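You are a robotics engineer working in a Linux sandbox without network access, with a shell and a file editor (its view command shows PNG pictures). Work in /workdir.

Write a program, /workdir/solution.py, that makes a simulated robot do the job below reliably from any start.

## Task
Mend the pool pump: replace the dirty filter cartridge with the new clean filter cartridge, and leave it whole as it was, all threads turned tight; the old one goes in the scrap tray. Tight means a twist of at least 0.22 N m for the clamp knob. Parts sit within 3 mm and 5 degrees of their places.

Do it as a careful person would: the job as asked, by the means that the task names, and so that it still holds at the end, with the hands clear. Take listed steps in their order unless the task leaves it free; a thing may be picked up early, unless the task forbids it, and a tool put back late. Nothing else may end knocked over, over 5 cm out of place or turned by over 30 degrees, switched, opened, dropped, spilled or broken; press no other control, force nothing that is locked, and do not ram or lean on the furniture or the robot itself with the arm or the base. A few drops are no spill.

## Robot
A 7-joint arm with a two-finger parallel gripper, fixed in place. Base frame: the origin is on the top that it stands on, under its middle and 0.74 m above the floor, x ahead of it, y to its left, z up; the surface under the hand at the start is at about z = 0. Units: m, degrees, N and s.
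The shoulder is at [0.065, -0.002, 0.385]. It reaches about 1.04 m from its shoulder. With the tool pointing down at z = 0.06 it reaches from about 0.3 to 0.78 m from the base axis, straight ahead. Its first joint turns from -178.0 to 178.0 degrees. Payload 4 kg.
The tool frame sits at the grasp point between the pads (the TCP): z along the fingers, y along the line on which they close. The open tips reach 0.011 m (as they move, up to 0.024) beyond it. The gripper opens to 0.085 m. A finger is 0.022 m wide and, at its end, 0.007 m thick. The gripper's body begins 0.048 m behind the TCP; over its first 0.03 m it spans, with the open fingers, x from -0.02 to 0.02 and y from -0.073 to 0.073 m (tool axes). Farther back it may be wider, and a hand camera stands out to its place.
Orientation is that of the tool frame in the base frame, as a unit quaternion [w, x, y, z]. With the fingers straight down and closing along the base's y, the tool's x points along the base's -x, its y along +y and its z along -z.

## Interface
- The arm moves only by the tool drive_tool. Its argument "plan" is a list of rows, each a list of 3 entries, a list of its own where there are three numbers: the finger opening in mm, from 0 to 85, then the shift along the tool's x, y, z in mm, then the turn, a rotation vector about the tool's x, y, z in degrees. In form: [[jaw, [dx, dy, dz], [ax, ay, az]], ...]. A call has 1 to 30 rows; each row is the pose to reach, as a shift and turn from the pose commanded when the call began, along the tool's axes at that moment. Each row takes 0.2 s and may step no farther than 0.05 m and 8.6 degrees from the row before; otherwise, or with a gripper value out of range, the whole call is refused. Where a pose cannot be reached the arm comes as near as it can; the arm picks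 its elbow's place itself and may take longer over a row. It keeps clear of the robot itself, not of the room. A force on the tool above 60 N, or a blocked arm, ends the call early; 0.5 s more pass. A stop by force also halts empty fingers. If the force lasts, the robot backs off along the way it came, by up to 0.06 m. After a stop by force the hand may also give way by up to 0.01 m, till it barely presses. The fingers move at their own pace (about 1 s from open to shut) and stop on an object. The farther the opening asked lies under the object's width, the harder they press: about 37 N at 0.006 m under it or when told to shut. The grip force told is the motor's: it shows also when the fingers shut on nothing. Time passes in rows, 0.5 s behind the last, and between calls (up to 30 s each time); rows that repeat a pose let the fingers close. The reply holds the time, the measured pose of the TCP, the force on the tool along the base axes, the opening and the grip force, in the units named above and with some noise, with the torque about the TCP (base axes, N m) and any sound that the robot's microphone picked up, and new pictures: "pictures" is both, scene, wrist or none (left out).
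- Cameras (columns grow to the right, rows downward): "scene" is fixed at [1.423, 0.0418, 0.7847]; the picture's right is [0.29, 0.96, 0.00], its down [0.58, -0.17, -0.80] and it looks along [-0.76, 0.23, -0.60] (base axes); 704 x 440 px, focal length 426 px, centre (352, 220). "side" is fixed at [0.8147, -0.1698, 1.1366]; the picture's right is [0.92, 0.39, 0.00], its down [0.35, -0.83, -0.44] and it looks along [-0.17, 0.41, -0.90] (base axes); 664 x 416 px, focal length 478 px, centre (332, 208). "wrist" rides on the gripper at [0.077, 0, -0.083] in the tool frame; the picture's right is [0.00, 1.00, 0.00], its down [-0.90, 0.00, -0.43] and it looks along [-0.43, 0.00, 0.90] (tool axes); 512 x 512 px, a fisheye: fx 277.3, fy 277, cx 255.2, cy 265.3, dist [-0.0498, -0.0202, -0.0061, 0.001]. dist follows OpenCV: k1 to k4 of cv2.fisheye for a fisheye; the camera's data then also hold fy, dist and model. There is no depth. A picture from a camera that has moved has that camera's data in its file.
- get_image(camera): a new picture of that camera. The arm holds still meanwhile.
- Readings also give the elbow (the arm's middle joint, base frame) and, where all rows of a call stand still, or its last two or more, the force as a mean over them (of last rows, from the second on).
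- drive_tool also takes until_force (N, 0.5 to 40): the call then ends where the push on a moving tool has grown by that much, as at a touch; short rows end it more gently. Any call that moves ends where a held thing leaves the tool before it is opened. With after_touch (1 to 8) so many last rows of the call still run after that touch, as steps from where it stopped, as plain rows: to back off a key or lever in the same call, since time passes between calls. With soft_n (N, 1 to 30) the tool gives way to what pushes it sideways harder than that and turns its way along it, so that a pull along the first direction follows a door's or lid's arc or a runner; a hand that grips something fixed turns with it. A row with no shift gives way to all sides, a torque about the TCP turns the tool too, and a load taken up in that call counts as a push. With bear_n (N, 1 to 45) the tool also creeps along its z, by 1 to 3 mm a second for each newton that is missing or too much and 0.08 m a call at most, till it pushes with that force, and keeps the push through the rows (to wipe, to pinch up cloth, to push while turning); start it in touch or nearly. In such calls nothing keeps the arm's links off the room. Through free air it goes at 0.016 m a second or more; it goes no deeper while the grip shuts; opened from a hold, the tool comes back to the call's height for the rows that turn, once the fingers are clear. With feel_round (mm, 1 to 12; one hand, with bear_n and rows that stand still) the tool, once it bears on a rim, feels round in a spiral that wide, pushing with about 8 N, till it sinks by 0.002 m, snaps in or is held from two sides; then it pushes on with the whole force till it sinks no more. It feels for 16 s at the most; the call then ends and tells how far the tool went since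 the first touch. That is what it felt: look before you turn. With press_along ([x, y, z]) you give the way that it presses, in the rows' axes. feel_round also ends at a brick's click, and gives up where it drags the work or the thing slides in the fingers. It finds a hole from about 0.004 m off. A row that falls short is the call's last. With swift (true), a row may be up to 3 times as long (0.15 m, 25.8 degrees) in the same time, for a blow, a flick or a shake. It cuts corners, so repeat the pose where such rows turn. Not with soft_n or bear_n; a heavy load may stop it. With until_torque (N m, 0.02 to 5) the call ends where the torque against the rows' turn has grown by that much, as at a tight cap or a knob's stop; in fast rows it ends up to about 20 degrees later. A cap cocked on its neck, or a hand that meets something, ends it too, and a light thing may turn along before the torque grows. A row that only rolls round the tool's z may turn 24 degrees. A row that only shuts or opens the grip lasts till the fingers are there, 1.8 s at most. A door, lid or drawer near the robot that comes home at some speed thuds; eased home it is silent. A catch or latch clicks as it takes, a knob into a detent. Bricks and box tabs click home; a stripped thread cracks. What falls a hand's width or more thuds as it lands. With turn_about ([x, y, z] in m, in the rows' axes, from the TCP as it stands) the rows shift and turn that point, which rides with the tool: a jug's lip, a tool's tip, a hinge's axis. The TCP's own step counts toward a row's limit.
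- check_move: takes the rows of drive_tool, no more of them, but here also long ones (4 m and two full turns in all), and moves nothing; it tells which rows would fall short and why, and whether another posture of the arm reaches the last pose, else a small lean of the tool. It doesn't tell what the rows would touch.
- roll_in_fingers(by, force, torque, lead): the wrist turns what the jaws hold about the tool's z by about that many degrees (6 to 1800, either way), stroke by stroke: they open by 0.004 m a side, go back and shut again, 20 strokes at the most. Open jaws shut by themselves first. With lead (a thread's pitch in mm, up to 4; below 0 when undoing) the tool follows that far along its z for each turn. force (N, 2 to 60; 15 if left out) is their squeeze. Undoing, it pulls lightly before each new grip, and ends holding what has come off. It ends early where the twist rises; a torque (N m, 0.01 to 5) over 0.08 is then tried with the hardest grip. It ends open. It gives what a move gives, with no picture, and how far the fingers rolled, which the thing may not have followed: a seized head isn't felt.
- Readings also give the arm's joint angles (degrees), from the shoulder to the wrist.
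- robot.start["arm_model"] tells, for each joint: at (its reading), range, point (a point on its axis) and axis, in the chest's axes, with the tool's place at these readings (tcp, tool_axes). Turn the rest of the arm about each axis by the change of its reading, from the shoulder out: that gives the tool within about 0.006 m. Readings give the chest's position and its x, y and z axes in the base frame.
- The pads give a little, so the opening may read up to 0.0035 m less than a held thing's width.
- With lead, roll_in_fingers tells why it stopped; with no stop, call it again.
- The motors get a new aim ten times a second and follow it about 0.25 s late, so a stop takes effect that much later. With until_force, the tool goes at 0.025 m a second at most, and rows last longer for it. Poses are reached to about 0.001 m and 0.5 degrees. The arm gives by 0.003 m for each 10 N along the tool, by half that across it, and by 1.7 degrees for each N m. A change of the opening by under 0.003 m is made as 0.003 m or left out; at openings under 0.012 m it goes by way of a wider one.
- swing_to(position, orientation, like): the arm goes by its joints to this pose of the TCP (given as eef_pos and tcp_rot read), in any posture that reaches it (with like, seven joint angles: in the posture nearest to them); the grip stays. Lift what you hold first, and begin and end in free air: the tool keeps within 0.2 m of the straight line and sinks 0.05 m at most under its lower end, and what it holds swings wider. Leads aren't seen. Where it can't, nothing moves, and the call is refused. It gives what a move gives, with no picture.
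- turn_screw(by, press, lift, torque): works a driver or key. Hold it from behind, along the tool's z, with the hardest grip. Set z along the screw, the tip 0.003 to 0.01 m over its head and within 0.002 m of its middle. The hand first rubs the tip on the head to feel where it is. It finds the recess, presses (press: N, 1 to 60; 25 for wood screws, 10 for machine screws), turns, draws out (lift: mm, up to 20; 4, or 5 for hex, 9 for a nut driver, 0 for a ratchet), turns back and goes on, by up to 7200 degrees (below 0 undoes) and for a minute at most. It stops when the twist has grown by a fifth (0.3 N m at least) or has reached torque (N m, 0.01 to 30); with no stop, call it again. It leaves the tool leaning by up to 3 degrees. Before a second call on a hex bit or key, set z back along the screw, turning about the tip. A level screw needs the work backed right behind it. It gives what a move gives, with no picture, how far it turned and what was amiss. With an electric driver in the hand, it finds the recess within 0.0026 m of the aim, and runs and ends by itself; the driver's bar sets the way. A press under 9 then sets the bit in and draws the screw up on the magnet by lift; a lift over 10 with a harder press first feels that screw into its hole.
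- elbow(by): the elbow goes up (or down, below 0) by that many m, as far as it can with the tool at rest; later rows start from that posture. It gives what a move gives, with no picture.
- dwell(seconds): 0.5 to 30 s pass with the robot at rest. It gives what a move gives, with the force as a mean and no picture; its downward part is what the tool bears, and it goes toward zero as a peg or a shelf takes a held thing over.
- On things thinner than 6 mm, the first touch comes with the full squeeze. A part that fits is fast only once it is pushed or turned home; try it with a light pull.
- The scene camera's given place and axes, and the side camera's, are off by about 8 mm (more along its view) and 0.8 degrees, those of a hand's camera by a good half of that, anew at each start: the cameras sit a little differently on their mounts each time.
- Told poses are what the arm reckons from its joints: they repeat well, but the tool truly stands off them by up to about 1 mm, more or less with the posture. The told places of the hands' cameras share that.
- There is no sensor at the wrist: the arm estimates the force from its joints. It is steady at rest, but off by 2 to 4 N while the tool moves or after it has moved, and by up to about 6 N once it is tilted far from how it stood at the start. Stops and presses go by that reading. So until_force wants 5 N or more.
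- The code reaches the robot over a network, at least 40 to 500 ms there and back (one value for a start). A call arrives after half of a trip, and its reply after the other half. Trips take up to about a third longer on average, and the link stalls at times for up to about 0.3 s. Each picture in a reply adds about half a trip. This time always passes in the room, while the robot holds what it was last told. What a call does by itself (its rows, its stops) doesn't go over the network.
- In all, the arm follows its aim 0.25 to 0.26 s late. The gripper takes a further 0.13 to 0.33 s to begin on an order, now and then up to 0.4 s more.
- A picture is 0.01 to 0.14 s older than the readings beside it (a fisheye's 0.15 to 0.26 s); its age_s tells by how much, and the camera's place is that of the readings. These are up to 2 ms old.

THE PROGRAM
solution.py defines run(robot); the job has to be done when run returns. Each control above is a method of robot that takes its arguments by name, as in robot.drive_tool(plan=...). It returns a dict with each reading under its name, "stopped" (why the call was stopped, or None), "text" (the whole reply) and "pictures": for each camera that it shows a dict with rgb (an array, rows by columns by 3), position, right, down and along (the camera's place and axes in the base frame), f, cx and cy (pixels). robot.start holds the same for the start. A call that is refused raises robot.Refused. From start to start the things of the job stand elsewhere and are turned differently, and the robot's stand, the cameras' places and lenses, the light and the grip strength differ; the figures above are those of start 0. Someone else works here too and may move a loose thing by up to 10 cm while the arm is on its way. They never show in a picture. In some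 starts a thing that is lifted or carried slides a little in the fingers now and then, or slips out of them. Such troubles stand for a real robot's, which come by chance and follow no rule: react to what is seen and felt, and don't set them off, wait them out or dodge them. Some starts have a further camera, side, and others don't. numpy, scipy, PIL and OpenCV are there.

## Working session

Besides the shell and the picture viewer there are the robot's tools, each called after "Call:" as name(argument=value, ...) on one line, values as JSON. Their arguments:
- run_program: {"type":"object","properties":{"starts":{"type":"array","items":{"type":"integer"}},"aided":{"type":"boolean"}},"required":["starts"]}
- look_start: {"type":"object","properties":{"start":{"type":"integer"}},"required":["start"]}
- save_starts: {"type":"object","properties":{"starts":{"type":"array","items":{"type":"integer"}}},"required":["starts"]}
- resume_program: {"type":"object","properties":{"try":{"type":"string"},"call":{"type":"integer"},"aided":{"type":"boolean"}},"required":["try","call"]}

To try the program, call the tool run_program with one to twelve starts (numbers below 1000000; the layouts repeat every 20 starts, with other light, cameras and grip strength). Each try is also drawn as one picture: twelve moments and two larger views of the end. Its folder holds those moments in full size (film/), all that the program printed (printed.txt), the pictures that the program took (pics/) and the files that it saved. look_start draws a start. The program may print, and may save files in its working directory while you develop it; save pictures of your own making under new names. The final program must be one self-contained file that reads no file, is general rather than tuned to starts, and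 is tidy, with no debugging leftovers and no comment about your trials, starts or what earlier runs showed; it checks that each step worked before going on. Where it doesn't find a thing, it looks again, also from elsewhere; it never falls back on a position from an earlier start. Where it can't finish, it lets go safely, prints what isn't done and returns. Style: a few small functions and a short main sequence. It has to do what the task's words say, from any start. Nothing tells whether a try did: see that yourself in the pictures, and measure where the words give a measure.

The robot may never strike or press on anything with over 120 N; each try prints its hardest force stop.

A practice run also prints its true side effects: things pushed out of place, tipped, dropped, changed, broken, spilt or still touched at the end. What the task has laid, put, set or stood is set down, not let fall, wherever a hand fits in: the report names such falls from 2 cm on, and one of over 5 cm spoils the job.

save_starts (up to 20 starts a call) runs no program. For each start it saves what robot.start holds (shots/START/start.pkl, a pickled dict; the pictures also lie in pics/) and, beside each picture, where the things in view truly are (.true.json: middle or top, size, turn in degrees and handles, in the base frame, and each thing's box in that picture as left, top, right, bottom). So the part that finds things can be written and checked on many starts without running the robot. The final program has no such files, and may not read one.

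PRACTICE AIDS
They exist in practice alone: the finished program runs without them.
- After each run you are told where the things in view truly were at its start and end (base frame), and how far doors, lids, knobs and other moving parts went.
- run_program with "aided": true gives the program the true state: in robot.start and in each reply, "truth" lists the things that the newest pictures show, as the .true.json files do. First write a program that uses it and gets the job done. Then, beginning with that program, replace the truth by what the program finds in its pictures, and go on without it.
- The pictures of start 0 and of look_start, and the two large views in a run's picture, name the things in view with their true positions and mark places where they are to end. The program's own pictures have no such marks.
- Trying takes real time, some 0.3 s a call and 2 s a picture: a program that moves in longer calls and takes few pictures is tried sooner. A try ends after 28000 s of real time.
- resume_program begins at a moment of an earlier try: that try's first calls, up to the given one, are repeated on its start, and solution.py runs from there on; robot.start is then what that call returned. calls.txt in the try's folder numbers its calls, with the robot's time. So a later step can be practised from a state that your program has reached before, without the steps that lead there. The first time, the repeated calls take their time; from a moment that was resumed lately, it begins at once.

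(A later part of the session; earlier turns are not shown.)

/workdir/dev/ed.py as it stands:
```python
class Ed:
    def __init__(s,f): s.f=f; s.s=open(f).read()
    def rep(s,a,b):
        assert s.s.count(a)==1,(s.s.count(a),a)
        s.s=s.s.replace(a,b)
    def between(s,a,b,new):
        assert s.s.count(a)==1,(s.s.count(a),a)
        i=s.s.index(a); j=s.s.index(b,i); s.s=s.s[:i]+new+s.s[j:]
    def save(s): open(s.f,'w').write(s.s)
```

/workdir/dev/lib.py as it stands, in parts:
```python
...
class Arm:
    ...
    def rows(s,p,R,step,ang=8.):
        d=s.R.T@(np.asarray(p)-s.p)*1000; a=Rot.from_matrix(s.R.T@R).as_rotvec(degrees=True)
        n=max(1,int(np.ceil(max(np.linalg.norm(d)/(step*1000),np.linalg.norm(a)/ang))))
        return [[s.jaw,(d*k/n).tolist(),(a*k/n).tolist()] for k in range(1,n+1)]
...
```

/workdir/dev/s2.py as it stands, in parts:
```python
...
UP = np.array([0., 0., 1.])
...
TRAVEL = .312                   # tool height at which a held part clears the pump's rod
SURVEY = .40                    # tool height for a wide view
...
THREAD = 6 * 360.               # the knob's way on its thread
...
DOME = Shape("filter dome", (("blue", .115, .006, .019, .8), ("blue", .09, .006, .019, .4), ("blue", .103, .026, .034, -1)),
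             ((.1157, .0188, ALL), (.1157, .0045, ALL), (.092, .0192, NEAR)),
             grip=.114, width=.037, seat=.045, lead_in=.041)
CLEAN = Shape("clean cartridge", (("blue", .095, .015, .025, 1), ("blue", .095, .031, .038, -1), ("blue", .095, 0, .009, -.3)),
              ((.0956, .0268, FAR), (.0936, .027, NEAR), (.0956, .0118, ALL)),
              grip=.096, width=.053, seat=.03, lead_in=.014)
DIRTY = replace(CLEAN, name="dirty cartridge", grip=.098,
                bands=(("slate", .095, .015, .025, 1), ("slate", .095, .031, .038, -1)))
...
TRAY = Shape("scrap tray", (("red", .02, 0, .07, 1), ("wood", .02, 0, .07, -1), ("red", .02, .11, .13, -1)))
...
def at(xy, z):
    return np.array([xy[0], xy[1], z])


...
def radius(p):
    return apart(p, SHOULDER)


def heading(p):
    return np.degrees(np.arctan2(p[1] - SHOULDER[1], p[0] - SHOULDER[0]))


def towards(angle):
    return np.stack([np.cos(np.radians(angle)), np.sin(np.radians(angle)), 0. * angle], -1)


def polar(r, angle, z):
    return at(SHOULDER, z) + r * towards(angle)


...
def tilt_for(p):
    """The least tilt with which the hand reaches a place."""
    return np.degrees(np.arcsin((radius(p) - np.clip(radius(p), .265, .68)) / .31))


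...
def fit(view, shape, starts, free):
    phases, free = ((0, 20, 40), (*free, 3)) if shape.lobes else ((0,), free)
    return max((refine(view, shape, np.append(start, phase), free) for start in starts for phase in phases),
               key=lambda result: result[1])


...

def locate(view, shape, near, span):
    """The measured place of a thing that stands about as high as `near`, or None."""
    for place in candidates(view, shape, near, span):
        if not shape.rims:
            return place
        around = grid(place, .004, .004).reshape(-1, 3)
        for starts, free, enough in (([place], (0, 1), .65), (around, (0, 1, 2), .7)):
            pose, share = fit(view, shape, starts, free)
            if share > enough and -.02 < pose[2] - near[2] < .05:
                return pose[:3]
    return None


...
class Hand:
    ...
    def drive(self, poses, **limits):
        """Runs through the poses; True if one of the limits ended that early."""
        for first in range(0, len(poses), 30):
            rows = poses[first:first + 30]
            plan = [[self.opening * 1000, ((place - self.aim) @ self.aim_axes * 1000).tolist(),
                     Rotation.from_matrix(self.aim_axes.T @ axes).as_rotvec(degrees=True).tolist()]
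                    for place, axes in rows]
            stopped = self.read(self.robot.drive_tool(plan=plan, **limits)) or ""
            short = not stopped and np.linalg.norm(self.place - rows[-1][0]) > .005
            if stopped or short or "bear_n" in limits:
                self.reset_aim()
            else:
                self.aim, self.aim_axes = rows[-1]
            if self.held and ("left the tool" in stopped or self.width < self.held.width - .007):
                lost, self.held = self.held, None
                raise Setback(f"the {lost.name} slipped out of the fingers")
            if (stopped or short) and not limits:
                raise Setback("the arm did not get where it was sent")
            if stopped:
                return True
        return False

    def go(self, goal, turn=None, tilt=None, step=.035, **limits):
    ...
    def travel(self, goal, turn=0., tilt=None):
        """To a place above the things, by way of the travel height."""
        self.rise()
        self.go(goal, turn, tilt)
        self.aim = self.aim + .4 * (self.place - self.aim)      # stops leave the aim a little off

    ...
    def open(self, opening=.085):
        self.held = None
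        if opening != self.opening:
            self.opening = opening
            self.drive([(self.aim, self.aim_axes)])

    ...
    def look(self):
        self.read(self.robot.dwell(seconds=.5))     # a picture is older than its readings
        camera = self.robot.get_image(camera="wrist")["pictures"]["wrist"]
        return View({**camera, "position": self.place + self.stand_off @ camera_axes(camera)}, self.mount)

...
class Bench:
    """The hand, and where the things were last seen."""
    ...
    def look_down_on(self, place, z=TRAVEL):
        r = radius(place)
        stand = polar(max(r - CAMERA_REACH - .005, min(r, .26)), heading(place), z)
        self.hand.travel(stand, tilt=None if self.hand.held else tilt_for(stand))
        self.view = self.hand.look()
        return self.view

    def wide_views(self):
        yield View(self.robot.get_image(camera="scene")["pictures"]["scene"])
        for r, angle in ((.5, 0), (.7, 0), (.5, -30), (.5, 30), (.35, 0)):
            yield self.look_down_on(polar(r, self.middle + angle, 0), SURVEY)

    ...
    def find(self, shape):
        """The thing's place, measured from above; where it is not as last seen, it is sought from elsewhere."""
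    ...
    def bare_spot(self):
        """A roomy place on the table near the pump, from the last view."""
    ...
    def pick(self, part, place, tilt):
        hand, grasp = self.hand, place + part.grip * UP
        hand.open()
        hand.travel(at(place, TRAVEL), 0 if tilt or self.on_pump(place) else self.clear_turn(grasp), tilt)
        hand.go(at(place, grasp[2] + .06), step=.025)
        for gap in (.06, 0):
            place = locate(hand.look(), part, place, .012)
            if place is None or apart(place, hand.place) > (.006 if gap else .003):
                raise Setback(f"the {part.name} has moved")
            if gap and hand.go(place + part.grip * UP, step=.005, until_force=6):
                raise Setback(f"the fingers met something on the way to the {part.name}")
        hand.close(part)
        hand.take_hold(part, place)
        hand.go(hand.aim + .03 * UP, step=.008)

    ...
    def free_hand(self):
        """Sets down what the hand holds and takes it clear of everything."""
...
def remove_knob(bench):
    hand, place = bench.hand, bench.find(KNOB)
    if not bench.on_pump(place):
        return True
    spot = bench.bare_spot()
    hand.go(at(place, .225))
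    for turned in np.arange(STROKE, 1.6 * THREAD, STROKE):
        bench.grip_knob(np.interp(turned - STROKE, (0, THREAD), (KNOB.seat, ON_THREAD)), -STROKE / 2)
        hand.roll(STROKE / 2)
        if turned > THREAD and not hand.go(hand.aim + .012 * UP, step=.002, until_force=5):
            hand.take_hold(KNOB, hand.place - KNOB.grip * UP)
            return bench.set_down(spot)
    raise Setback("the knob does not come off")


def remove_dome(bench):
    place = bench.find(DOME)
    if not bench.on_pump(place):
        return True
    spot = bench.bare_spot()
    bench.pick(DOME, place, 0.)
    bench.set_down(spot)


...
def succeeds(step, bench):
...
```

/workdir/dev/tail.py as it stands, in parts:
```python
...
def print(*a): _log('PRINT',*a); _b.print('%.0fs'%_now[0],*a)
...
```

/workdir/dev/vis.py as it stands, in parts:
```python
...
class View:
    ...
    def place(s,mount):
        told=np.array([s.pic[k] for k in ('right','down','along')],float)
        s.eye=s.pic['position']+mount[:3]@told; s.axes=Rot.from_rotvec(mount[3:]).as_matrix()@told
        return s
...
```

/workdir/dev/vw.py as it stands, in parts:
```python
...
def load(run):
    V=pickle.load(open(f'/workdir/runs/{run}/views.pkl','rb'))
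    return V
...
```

View /workdir/v/a.png

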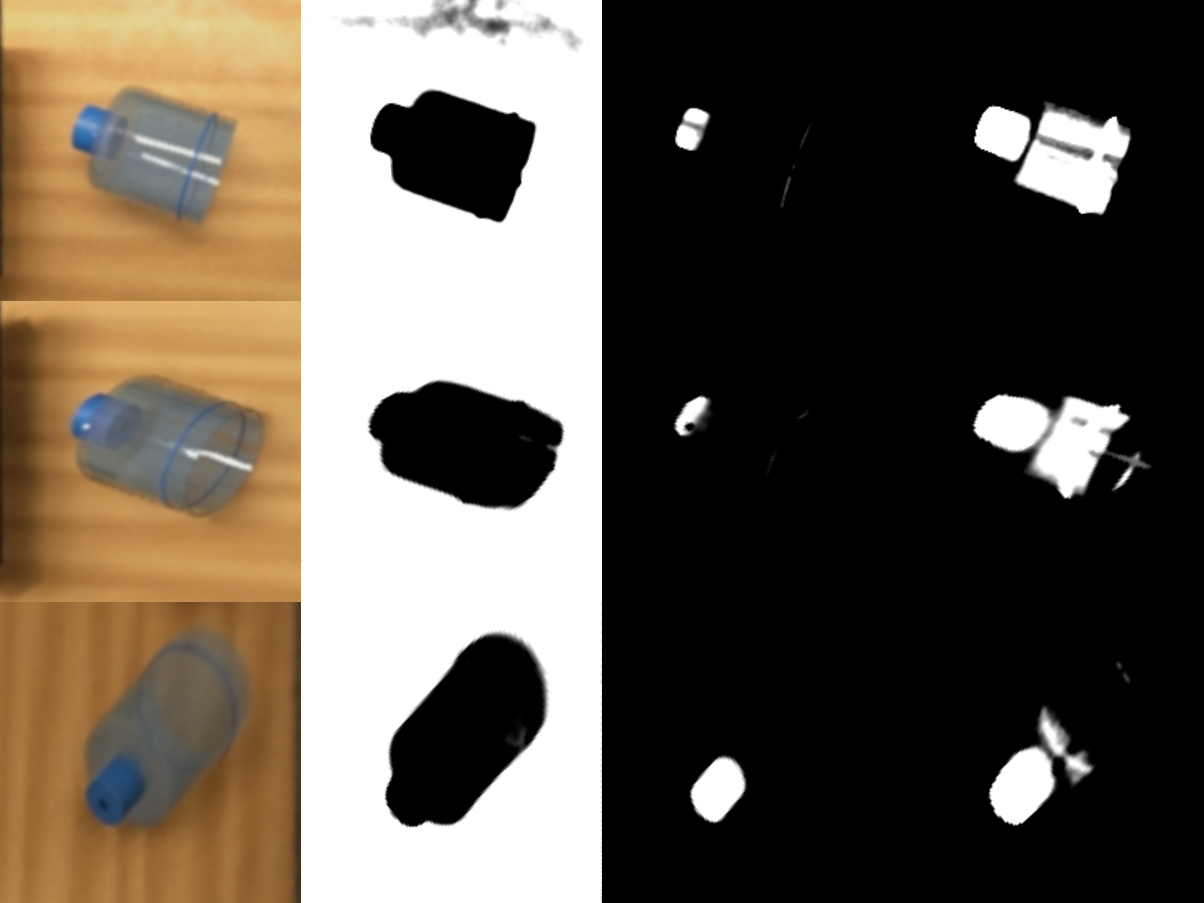

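```bash
cd /workdir; cat > dev/h1.py <<'E'

def _truth(b,name):
    for _ in range(2):
        T=[t for t in b.robot.get_image(camera='scene')['truth']+b.robot.get_image(camera='wrist')['truth'] if t['name']==name]
        if T: return T[0]
def _drop(b,goal,rng,tilt=40):
    h=b.hand; turn=rng.uniform(-150,150); h.travel(at(goal,TRAVEL),turn,tilt); h.go(at(goal,h.held.grip+.015)); h.open(); h.robot.dwell(seconds=3); h.go(at(goal,TRAVEL))
def _run(robot):
    b=Bench(robot); rng=np.random.default_rng(int(robot.start['pictures']['wrist']['rgb'].sum())); D=[]
    succeeds(find_pump,b); succeeds(remove_knob,b)
    for part,name in((DOME,'filter dome'),(DIRTY,'dirty filter cartridge'),(CLEAN,'clean filter cartridge')):
        b.look_down_on(b.pump,SURVEY); spot=b.bare_spot()
        if part is DIRTY and rng.random()<.5: spot=b.find(TRAY)
        for _ in range(3):
            try: p=b.find(part); b.pick(part,p,tilt_for(p)); _drop(b,spot,rng,25 if part is not DOME else 35); break
            except Setback as e: print(e); b.free_hand()
    for name in('filter dome','dirty filter cartridge','clean filter cartridge'):
        t=_truth(b,name); print(t)
        if t and t['centre'][2]>0:
            c=np.array(t['centre'])
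            for off,z in(((0,0,0),TRAVEL),((.06,-.05,0),TRAVEL)):
                try: v=b.look_down_on(c+off,z); D.append((v.n,name,_truth(b,name)))
                except Setback as e: print(e)
    for v in b.wide_views(): D.append((v.n,'wide',None))
    _pk.dump((D,b.pump),open('lying.pkl','wb'))
E
cat dev/s2.py dev/tail.py dev/h1.py > solution.py; python -c "import solution; import pickle; s=pickle.load(open('shots/0/start.pkl','rb')); print(s['arm_model'])"
```

```text
{'at': [64.77, 4.69, -0.57, 90.67, 0.05, 84.61, 114.6], 'range': [[-175.0, 175.0], [-126.0, 126.0], [-175.0, 175.0], [2.0, 145.0], [-175.0, 175.0], [-117.0, 117.0], [-175.0, 175.0]], 'point': [[0.06, 0.0, -0.1283], [0.0649, -0.0023, 0.0], [0.078, 0.0106, 0.2097], [0.0795, 0.0288, 0.4194], [0.1603, 0.22, 0.3999], [0.2041, 0.316, 0.39], [0.204, 0.3161, 0.2226]], 'axis': [[0.0, 0.0, 1.0], [-0.9046, 0.4262, 0.0], [-0.0349, -0.074, -0.9967], [-0.9088, 0.4171, 0.0008], [-0.4153, -0.9049, 0.0935], [-0.9089, 0.4171, 0.0], [-0.0002, -0.0005, 1.0]], 'slides': [False, False, False, False, False, False, False], 'tcp': [0.204, 0.3162, 0.0805], 'tool_axes': [[-1.0, 0.001, -0.0002], [0.001, 1.0, 0.0005], [0.0002, 0.0005, -1.0]]}
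```

Call:
run_program(starts=[0,1,3,6,10,17,22,28], aided=true)

```text
start 0: the program ran to its end; ended at 331 s after 209 calls; force stops 0; side effects: none; picture: runs/013_start0/film.png
truly, at the start (base frame, m): clean filter cartridge middle [0.834, 0.209, 0.048], turned -107.0 degrees; filter dome middle [0.5, 0.275, 0.103], turned 0.0 degrees; clamp knob middle [0.5, 0.275, 0.172], turned 0.0 degrees; dirty filter cartridge middle [0.5, 0.275, 0.078], turned 0.0 degrees; scrap dish top [0.24, 0.275, 0.004], turned 0.0 degrees
truly, at the end (base frame, m): clean filter cartridge middle [0.441, 0.101, 0.048], turned -133.0 degrees; filter dome middle [0.58, 0.138, 0.058], turned -8.0 degrees; clamp knob middle [0.47, 0.449, 0.012], turned -44.0 degrees; dirty filter cartridge middle [0.214, 0.27, 0.052], turned 145.0 degrees; scrap dish top [0.24, 0.275, 0.004], turned 0.0 degrees; scrap tray middle [0.24, 0.275, 0.018], turned 0.0 degrees
284s {'name': 'filter dome', 'centre': [0.58, 0.138, 0.058], 'size': [0.09, 0.09, 0.115], 'yaw': -8.0, 'tilt': 0, 'foot_top_z': [0.0, 0.115], 'handles': [[0.58, 0.138, 0.103]]}
291s {'name': 'dirty filter cartridge', 'centre': [0.214, 0.27, 0.052], 'size': [0.054, 0.054, 0.095], 'yaw': 145.0, 'tilt': 0, 'foot_top_z': [0.004, 0.099]}
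300s {'name': 'clean filter cartridge', 'centre': [0.441, 0.101, 0.048], 'size': [0.054, 0.054, 0.095], 'yaw': -133.0, 'tilt': 0, 'foot_top_z': [0.0, 0.095]}
end 331s feels 0

start 1: the program ran to its end; ended at 302 s after 209 calls; force stops 0; side effects: none; picture: runs/013_start1/film.png
truly, at the start (base frame, m): clean filter cartridge middle [0.749, -0.273, 0.048], turned 111.0 degrees; filter dome middle [0.513, -0.124, 0.103], turned -45.0 degrees; clamp knob middle [0.513, -0.124, 0.172], turned -45.0 degrees; dirty filter cartridge middle [0.513, -0.124, 0.078], turned -45.0 degrees; scrap dish top [0.329, 0.06, 0.004], turned -45.0 degrees
truly, at the end (base frame, m): clean filter cartridge middle [0.312, -0.198, 0.048], turned -36.0 degrees; filter dome middle [0.428, -0.314, 0.058], turned -87.0 degrees; clamp knob middle [0.628, 0.011, 0.012], turned -88.0 degrees; dirty filter cartridge middle [0.33, 0.102, 0.052], turned 71.0 degrees; scrap dish top [0.329, 0.06, 0.004], turned -45.0 degrees; scrap tray middle [0.329, 0.06, 0.018], turned -45.0 degrees
262s {'name': 'filter dome', 'centre': [0.428, -0.314, 0.058], 'size': [0.09, 0.09, 0.115], 'yaw': -87.0, 'tilt': 0, 'foot_top_z': [0.0, 0.115], 'handles': [[0.428, -0.314, 0.103]]}
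270s {'name': 'dirty filter cartridge', 'centre': [0.33, 0.102, 0.052], 'size': [0.054, 0.054, 0.095], 'yaw': 71.0, 'tilt': 0, 'foot_top_z': [0.004, 0.099]}
278s {'name': 'clean filter cartridge', 'centre': [0.312, -0.198, 0.048], 'size': [0.054, 0.054, 0.095], 'yaw': -36.0, 'tilt': 0, 'foot_top_z': [0.0, 0.095]}
end 302s feels 0

start 3: the program ran to its end; ended at 344 s after 205 calls; force stops 0; side effects: none; picture: runs/013_start3/film.png
truly, at the start (base frame, m): clean filter cartridge middle [0.535, 0.614, 0.048], turned -133.0 degrees; filter dome middle [0.265, 0.513, 0.103], turned 45.0 degrees; clamp knob middle [0.265, 0.513, 0.172], turned 45.0 degrees; dirty filter cartridge middle [0.265, 0.513, 0.078], turned 45.0 degrees; scrap dish top [0.081, 0.329, 0.004], turned 45.0 degrees
truly, at the end (base frame, m): clean filter cartridge middle [0.049, 0.53, 0.048], turned 159.0 degrees; filter dome middle [0.157, 0.64, 0.059], turned 16.0 degrees; clamp knob middle [0.39, 0.383, 0.012], turned -34.0 degrees; dirty filter cartridge middle [0.309, 0.343, 0.048], turned 38.0 degrees; scrap dish top [0.081, 0.329, 0.004], turned 45.0 degrees; scrap tray middle [0.081, 0.329, 0.018], turned 45.0 degrees
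291s {'name': 'filter dome', 'centre': [0.157, 0.64, 0.059], 'size': [0.09, 0.09, 0.115], 'yaw': 16.0, 'tilt': 2, 'foot_top_z': [0.0, 0.119], 'handles': [[0.156, 0.639, 0.104]]}
301s {'name': 'dirty filter cartridge', 'centre': [0.309, 0.343, 0.048], 'size': [0.054, 0.054, 0.095], 'yaw': 38.0, 'tilt': 0, 'foot_top_z': [0.0, 0.095]}
311s {'name': 'clean filter cartridge', 'centre': [0.049, 0.53, 0.048], 'size': [0.054, 0.054, 0.095], 'yaw': 159.0, 'tilt': 0, 'foot_top_z': [0.0, 0.095]}
end 344s feels 0

start 6: the program ran to its end; ended at 773 s after 497 calls; force stops 0; side effects: pool knob on the floor; picture: runs/013_start6/film.png
truly, at the start (base frame, m): clean filter cartridge middle [0.309, 0.206, 0.048], turned -172.0 degrees; filter dome middle [0.275, 0.5, 0.103], turned -90.0 degrees; clamp knob middle [0.275, 0.5, 0.172], turned -90.0 degrees; dirty filter cartridge middle [0.275, 0.5, 0.078], turned -90.0 degrees; scrap dish top [0.275, 0.76, 0.004], turned -90.0 degrees; leaflet middle [0.522, 0.145, 0.133], turned -87.0 degrees
truly, at the end (base frame, m): clean filter cartridge middle [0.423, 0.491, 0.048], turned 180.0 degrees; filter dome middle [0.139, 0.541, 0.058], turned -107.0 degrees; clamp knob middle [-0.297, 1.125, -0.728], turned -49.0 degrees; dirty filter cartridge middle [0.262, 0.799, 0.052], turned -64.0 degrees; scrap dish top [0.275, 0.76, 0.004], turned -90.0 degrees; pool pump middle [0.275, 0.446, 0.086], turned -90.0 degrees
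162s Setback: the fingers did not close on the clamp knob.
234s Setback: the arm did not get where it was sent.
347s Setback: the clamp knob is nowhere to be seen.
415s Setback: the arm did not get where it was sent.
525s Setback: the clamp knob is nowhere to be seen.
597s Setback: the arm did not get where it was sent.
723s {'name': 'filter dome', 'centre': [0.139, 0.541, 0.058], 'size': [0.09, 0.09, 0.115], 'yaw': -107.0, 'tilt': 0, 'foot_top_z': [0.0, 0.115], 'handles': [[0.139, 0.541, 0.103]]}
733s {'name': 'dirty filter cartridge', 'centre': [0.262, 0.799, 0.052], 'size': [0.054, 0.054, 0.095], 'yaw': -64.0, 'tilt': 0, 'foot_top_z': [0.004, 0.099]}
742s {'name': 'clean filter cartridge', 'centre': [0.423, 0.491, 0.048], 'size': [0.054, 0.054, 0.095], 'yaw': 180.0, 'tilt': 0, 'foot_top_z': [0.0, 0.095]}
end 773s feels 0

start 10: the program ran to its end; ended at 448 s after 305 calls; force stops 0; side effects: none; picture: runs/013_start10/film.png
truly, at the start (base frame, m): clean filter cartridge middle [0.49, 0.669, 0.048], turned -72.0 degrees; filter dome middle [0.23, 0.477, 0.103], turned 45.0 degrees; clamp knob middle [0.23, 0.477, 0.172], turned 45.0 degrees; dirty filter cartridge middle [0.23, 0.477, 0.078], turned 45.0 degrees; scrap dish top [0.046, 0.293, 0.004], turned 45.0 degrees; pool pump middle [0.268, 0.515, 0.086], turned 45.0 degrees; scrap tray middle [0.046, 0.293, 0.018], turned 45.0 degrees
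truly, at the end (base frame, m): clean filter cartridge middle [0.06, 0.574, 0.048], turned 2.0 degrees; filter dome middle [0.228, 0.479, 0.115], turned 40.0 degrees; clamp knob middle [0.354, 0.347, 0.012], turned -36.0 degrees; dirty filter cartridge middle [0.23, 0.477, 0.078], turned 45.0 degrees; scrap dish top [0.046, 0.293, 0.004], turned 45.0 degrees; scrap tray middle [0.046, 0.293, 0.018], turned 45.0 degrees
192s the filter dome slipped out of the fingers
208s the filter dome has moved
222s the filter dome has moved
261s the arm did not get where it was sent
298s the arm did not get where it was sent
330s the arm did not get where it was sent
364s the clean cartridge slipped out of the fingers
400s {'name': 'filter dome', 'centre': [0.228, 0.479, 0.115], 'size': [0.09, 0.09, 0.115], 'yaw': 40.0, 'tilt': 4, 'foot_top_z': [0.054, 0.176], 'handles': [[0.23, 0.477, 0.16]]}
409s {'name': 'dirty filter cartridge', 'centre': [0.23, 0.477, 0.078], 'size': [0.054, 0.054, 0.095], 'yaw': 45.0, 'tilt': 0, 'foot_top_z': [0.03, 0.125]}
417s {'name': 'clean filter cartridge', 'centre': [0.06, 0.574, 0.048], 'size': [0.054, 0.054, 0.095], 'yaw': 2.0, 'tilt': 180, 'foot_top_z': [0.0, 0.095]}
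end 448s feels 0

start 17: the program ran to its end; ended at 301 s after 205 calls; force stops 0; side effects: none; picture: runs/013_start17/film.png
truly, at the start (base frame, m): clean filter cartridge middle [0.775, 0.236, 0.048], turned 70.0 degrees; filter dome middle [0.4, 0.275, 0.103], turned 0.0 degrees; clamp knob middle [0.4, 0.275, 0.172], turned 0.0 degrees; dirty filter cartridge middle [0.4, 0.275, 0.078], turned 0.0 degrees; scrap dish top [0.14, 0.275, 0.004], turned 0.0 degrees; pool pump middle [0.454, 0.275, 0.086], turned 0.0 degrees
truly, at the end (base frame, m): clean filter cartridge middle [0.522, 0.082, 0.048], turned -76.0 degrees; filter dome middle [0.475, 0.44, 0.058], turned -45.0 degrees; clamp knob middle [0.4, 0.1, 0.012], turned -79.0 degrees; dirty filter cartridge middle [0.295, 0.487, 0.048], turned 87.0 degrees; scrap dish top [0.14, 0.275, 0.004], turned 0.0 degrees; scrap tray middle [0.14, 0.275, 0.018], turned 0.0 degrees; pool pump middle [0.454, 0.275, 0.086], turned 0.0 degrees
258s {'name': 'filter dome', 'centre': [0.475, 0.44, 0.058], 'size': [0.09, 0.09, 0.115], 'yaw': -45.0, 'tilt': 0, 'foot_top_z': [0.0, 0.115], 'handles': [[0.475, 0.44, 0.103]]}
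267s {'name': 'dirty filter cartridge', 'centre': [0.295, 0.487, 0.048], 'size': [0.054, 0.054, 0.095], 'yaw': 87.0, 'tilt': 0, 'foot_top_z': [0.0, 0.095]}
274s {'name': 'clean filter cartridge', 'centre': [0.522, 0.082, 0.048], 'size': [0.054, 0.054, 0.095], 'yaw': -76.0, 'tilt': 0, 'foot_top_z': [0.0, 0.095]}
end 301s feels 0

start 22: the program ran to its end; ended at 326 s after 209 calls; force stops 0; side effects: none; picture: runs/013_start22/film.png
truly, at the start (base frame, m): clean filter cartridge middle [0.51, -0.364, 0.048], turned 171.0 degrees; filter dome middle [0.477, -0.088, 0.103], turned -45.0 degrees; clamp knob middle [0.477, -0.088, 0.172], turned -45.0 degrees; dirty filter cartridge middle [0.477, -0.088, 0.078], turned -45.0 degrees; scrap dish top [0.293, 0.096, 0.004], turned -45.0 degrees; scrap tray middle [0.293, 0.096, 0.018], turned -45.0 degrees; pool pump middle [0.515, -0.126, 0.086], turned -45.0 degrees
truly, at the end (base frame, m): clean filter cartridge middle [0.418, -0.363, 0.048], turned 145.0 degrees; filter dome middle [0.386, -0.164, 0.058], turned 27.0 degrees; clamp knob middle [0.537, 0.097, 0.012], turned -82.0 degrees; dirty filter cartridge middle [0.28, 0.058, 0.052], turned -166.0 degrees; scrap dish top [0.293, 0.096, 0.004], turned -45.0 degrees; scrap tray middle [0.293, 0.096, 0.018], turned -45.0 degrees; pool pump middle [0.515, -0.126, 0.086], turned -45.0 degrees
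279s {'name': 'filter dome', 'centre': [0.386, -0.164, 0.058], 'size': [0.09, 0.09, 0.115], 'yaw': 27.0, 'tilt': 0, 'foot_top_z': [0.0, 0.115], 'handles': [[0.386, -0.164, 0.103]]}
285s {'name': 'dirty filter cartridge', 'centre': [0.28, 0.058, 0.052], 'size': [0.054, 0.054, 0.095], 'yaw': -166.0, 'tilt': 0, 'foot_top_z': [0.004, 0.099]}
293s {'name': 'clean filter cartridge', 'centre': [0.418, -0.363, 0.048], 'size': [0.054, 0.054, 0.095], 'yaw': 145.0, 'tilt': 0, 'foot_top_z': [0.0, 0.095]}
end 326s feels 0

start 28: the program ran to its end; ended at 340 s after 205 calls; force stops 0; side effects: none; picture: runs/013_start28/film.png
truly, at the start (base frame, m): clean filter cartridge middle [0.791, 0.221, 0.048], turned 91.0 degrees; filter dome middle [0.5, 0.275, 0.103], turned 0.0 degrees; clamp knob middle [0.5, 0.275, 0.172], turned 0.0 degrees; dirty filter cartridge middle [0.5, 0.275, 0.078], turned 0.0 degrees; scrap dish top [0.24, 0.275, 0.004], turned 0.0 degrees; scrap tray middle [0.24, 0.275, 0.018], turned 0.0 degrees
truly, at the end (base frame, m): clean filter cartridge middle [0.615, 0.072, 0.048], turned -43.0 degrees; filter dome middle [0.537, 0.478, 0.058], turned -6.0 degrees; clamp knob middle [0.499, 0.1, 0.012], turned -79.0 degrees; dirty filter cartridge middle [0.37, 0.479, 0.048], turned 81.0 degrees; scrap dish top [0.24, 0.275, 0.004], turned 0.0 degrees; scrap tray middle [0.24, 0.275, 0.018], turned 0.0 degrees
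286s {'name': 'filter dome', 'centre': [0.537, 0.478, 0.058], 'size': [0.09, 0.09, 0.115], 'yaw': -6.0, 'tilt': 0, 'foot_top_z': [0.0, 0.115], 'handles': [[0.537, 0.478, 0.103]]}
297s {'name': 'dirty filter cartridge', 'centre': [0.37, 0.479, 0.048], 'size': [0.054, 0.054, 0.095], 'yaw': 81.0, 'tilt': 0, 'foot_top_z': [0.0, 0.095]}
305s {'name': 'clean filter cartridge', 'centre': [0.615, 0.072, 0.048], 'size': [0.054, 0.054, 0.095], 'yaw': -43.0, 'tilt': 0, 'foot_top_z': [0.0, 0.095]}
end 340s feels 0
```

```bash
cd /workdir; grep -v "   fit" runs/013_start6/trace.txt | sed -n '30,52p' | cut -c1-190; echo; grep -A24 "left the tool" runs/013_start10/trace.txt | head -30| cut -c1-170;  grep -B3 -A4 "left the tool" runs/013_start10/trace.txt | tail -8| cut -c1-170
```

```text
 117.2 open  0.03  -> None w 45.2 Mz 0.03
 121.9 roll  140  -> False turn 140 Mz 0.01
 123.2 open  0.061  -> None w 61.2 Mz 0.02
 127.8 roll  -140  -> False turn -140 Mz 0.00
 130.3 open  0.03  -> None w 44.1 Mz -0.05
 134.9 roll  140  -> False turn 140 Mz -0.09
 136.9 open  0.061  -> None w 61.2 Mz -0.07
 141.6 roll  -140  -> False turn -140 Mz -0.07
 144.1 open  0.03  -> None w 45.2 Mz -0.12
 149.6 roll  140  -> False turn 140 Mz -0.03
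 151.9 STOP stopped in row 7: the force on the tool changed by as much as was aske [0.2743, 0.5, 0.2001] [-0.3, 0.3, -0.6]
 154.2 SOUND heard: thud, thud
 154.2 open  0.061  -> None w 61.2 Mz -0.09
 158.9 SOUND heard: thud
 158.9 roll  -140  -> False turn -140 Mz -0.08
 161.8 open  0.03  -> None w 30.0 Mz 0.02
 161.8 PRINT Setback: the fingers did not close on the clamp knob.
 163.5 open   -> None w 85.0 Mz 0.02
 171.1 locate v9 clamp knob [275.7 499.9 160. ] 0.13  -> None 
 173.5 locate v10 clamp knob [275.7 499.9 160. ] 0.13  -> None 
 176.7 locate v12 clamp knob [319.7 527.9   0. ] 0.13  -> None 
 182.3 locate v13 clamp knob [223.7 339.9   0. ] 0.13  -> None 
 186.4 locate v14 clamp knob [299.7 195.9   0. ] 0.13  -> None 

 192.3 STOP stopped in row 4: the held thing left the tool; the commanded pose is  [0.2301, 0.4769, 0.2856] [0.6, 1.3, -0.1]
 192.3 PRINT the filter dome slipped out of the fingers
 194.2 open   -> None w 84.7 Mz 0.05
 197.9    fit v16 filter dome (0, 1) [231.6 476.8  45. ] 0.53
 197.9    fit v16 filter dome (0, 1, 2) [230.8 477.   54.3] 0.93
 197.9 locate v16 filter dome [229.7 477.1  45. ] 0.13  -> [230.8 477.   54.3] 
 197.9 open   -> None w 84.7 Mz 0.04
 202.6    fit v17 filter dome (0, 1) [230.2 475.7  54.3] 0.71
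 202.6 locate v17 filter dome [230.8 477.   54.3] 0.012  -> [230.2 475.7  54.3] 
 207.6    fit v18 filter dome (0, 1) [228.9 475.9  54.3] 0.42
 207.6    fit v18 filter dome (0, 1, 2) [229.3 476.9  55.9] 0.64
 207.6 locate v18 filter dome [230.2 475.7  54.3] 0.012  -> None 
 207.6 PRINT the filter dome has moved
 207.6 open   -> None w 84.7 Mz 0.13
 212.6    fit v19 filter dome (0, 1) [230.8 477.   54.3] 0.96
 212.6 locate v19 filter dome [230.8 477.   54.3] 0.13  -> [230.8 477.   54.3] 
 212.6 open   -> None w 84.7 Mz 0.03
 217.2    fit v20 filter dome (0, 1) [230.1 475.5  54.3] 0.68
 217.2 locate v20 filter dome [230.8 477.   54.3] 0.012  -> [230.1 475.5  54.3] 
 222.1    fit v21 filter dome (0, 1) [228.6 474.6  54.3] 0.50
 222.1    fit v21 filter dome (0, 1, 2) [229.5 476.6  56.1] 0.64
 222.1 locate v21 filter dome [230.1 475.5  54.3] 0.012  -> None 
 222.1 PRINT the filter dome has moved
 222.1 open   -> None w 84.7 Mz 0.04
 227.5 bare_spot   -> [ 69.7 567.1   0. ] 
--
 364.0 STOP stopped in row 5: the held thing left the tool; the commanded pose is  [0.3418, 0.6676, 0.3115] [-0.1, 0.6, 1.8]
 364.0 SOUND heard: thud
 364.0 PRINT the clean cartridge slipped out of the fingers
 365.8 open   -> None w 85.1 Mz 0.18
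 356.6 open  0.038  -> None w 53.3 Mz 0.11
 357.8    fit v58 clean cartridge (0, 1) [489.6 669.4   0. ] 0.95
 357.8 take_hold  clean cartridge [489.9 669.1   0. ]  -> None [-35.1  -0.2  89.4]
 364.0 STOP stopped in row 5: the held thing left the tool; the commanded pose is  [0.3418, 0.6676, 0.3115] [-0.1, 0.6, 1.8]
 364.0 SOUND heard: thud
 364.0 PRINT the clean cartridge slipped out of the fingers
 365.8 open   -> None w 85.1 Mz 0.18
 368.6    fit v59 clean cartridge (0, 1) [575.5 629.7   0. ] 0.87
```

```bash
cd /workdir/dev; python - <<'E'
from ed import Ed
e=Ed('s2.py')
e.rep('''        if turned > THREAD and not hand.go(hand.aim + .012 * UP, step=.002, until_force=5):
''','''        if turned > THREAD and knob_comes_off(hand):
''')
e.rep('''def remove_dome(bench):''','''def knob_comes_off(hand):
    """Pulls lightly at the gripped knob; where it does not follow, the hand goes back."""
    gripped = hand.aim
    hand.go(gripped + .012 * UP, step=.002, until_force=5)
    if hand.place[2] > gripped[2] + .006:
        return True
    hand.go(gripped)
    return False


def remove_dome(bench):''')
e.rep('def locate(view, shape, near, span):','def locate(view, shape, near, span, enough=.68):')
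e.rep('''        for starts, free, enough in (([place], (0, 1), .65), (around, (0, 1, 2), .7)):
            pose, share = fit(view, shape, starts, free)
            if share > enough and -.02 < pose[2] - near[2] < .05:
                return pose[:3]
''','''        for starts, free, least in (([place], (0, 1), .68), (around, (0, 1, 2), enough)):
            pose, share = fit(view, shape, starts, free)
            if share > least and -.02 < pose[2] - near[2] < .05:
                return pose[:3]
''')
e.rep('locate(hand.look(), part, place, .012)','locate(hand.look(), part, place, .012, enough=.5)')
e.rep('''            short = not stopped and np.linalg.norm(self.place - rows[-1][0]) > .005
            if stopped or short or "bear_n" in limits:''','''            short = np.linalg.norm(self.place - rows[-1][0])
            if stopped or short > .004 or "bear_n" in limits:''')
e.rep('''            if (stopped or short) and not limits:''','''            if (stopped or short > .015) and not limits:''')
e.save()
e=Ed('h1.py')
e.rep('turn=rng.uniform(-150,150)','turn=rng.uniform(-100,100)')
e.rep('''_drop(b,spot,rng,25 if part is not DOME else 35)''','''_drop(b,spot,rng,65)''')
e.rep('''h.travel(at(goal,TRAVEL),turn,tilt); h.go(at(goal,h.held.grip+.015))''','''h.travel(at(goal,TRAVEL),turn,0.); goal=goal-.045*towards(heading(goal)+turn); h.go(at(goal,TRAVEL),turn,tilt); h.go(at(goal,.15))''')
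e.rep('''h.go(at(goal,TRAVEL))\n''','''h.go(at(goal,TRAVEL)); h.go(at(goal,TRAVEL),0.,0.)\n''')
e.rep('''spot=b.bare_spot()''','''spot=b.bare_spot(); spot=polar(max(radius(spot),.55),heading(spot),0)''')
e.rep('''rng.random()<.5: spot''','''radius(b.find(TRAY))>.6: spot''')
e.save()
E
cd ..; cat dev/s2.py dev/tail.py dev/h1.py > solution.py; python -c "import solution"
```

```text
(no output)
```

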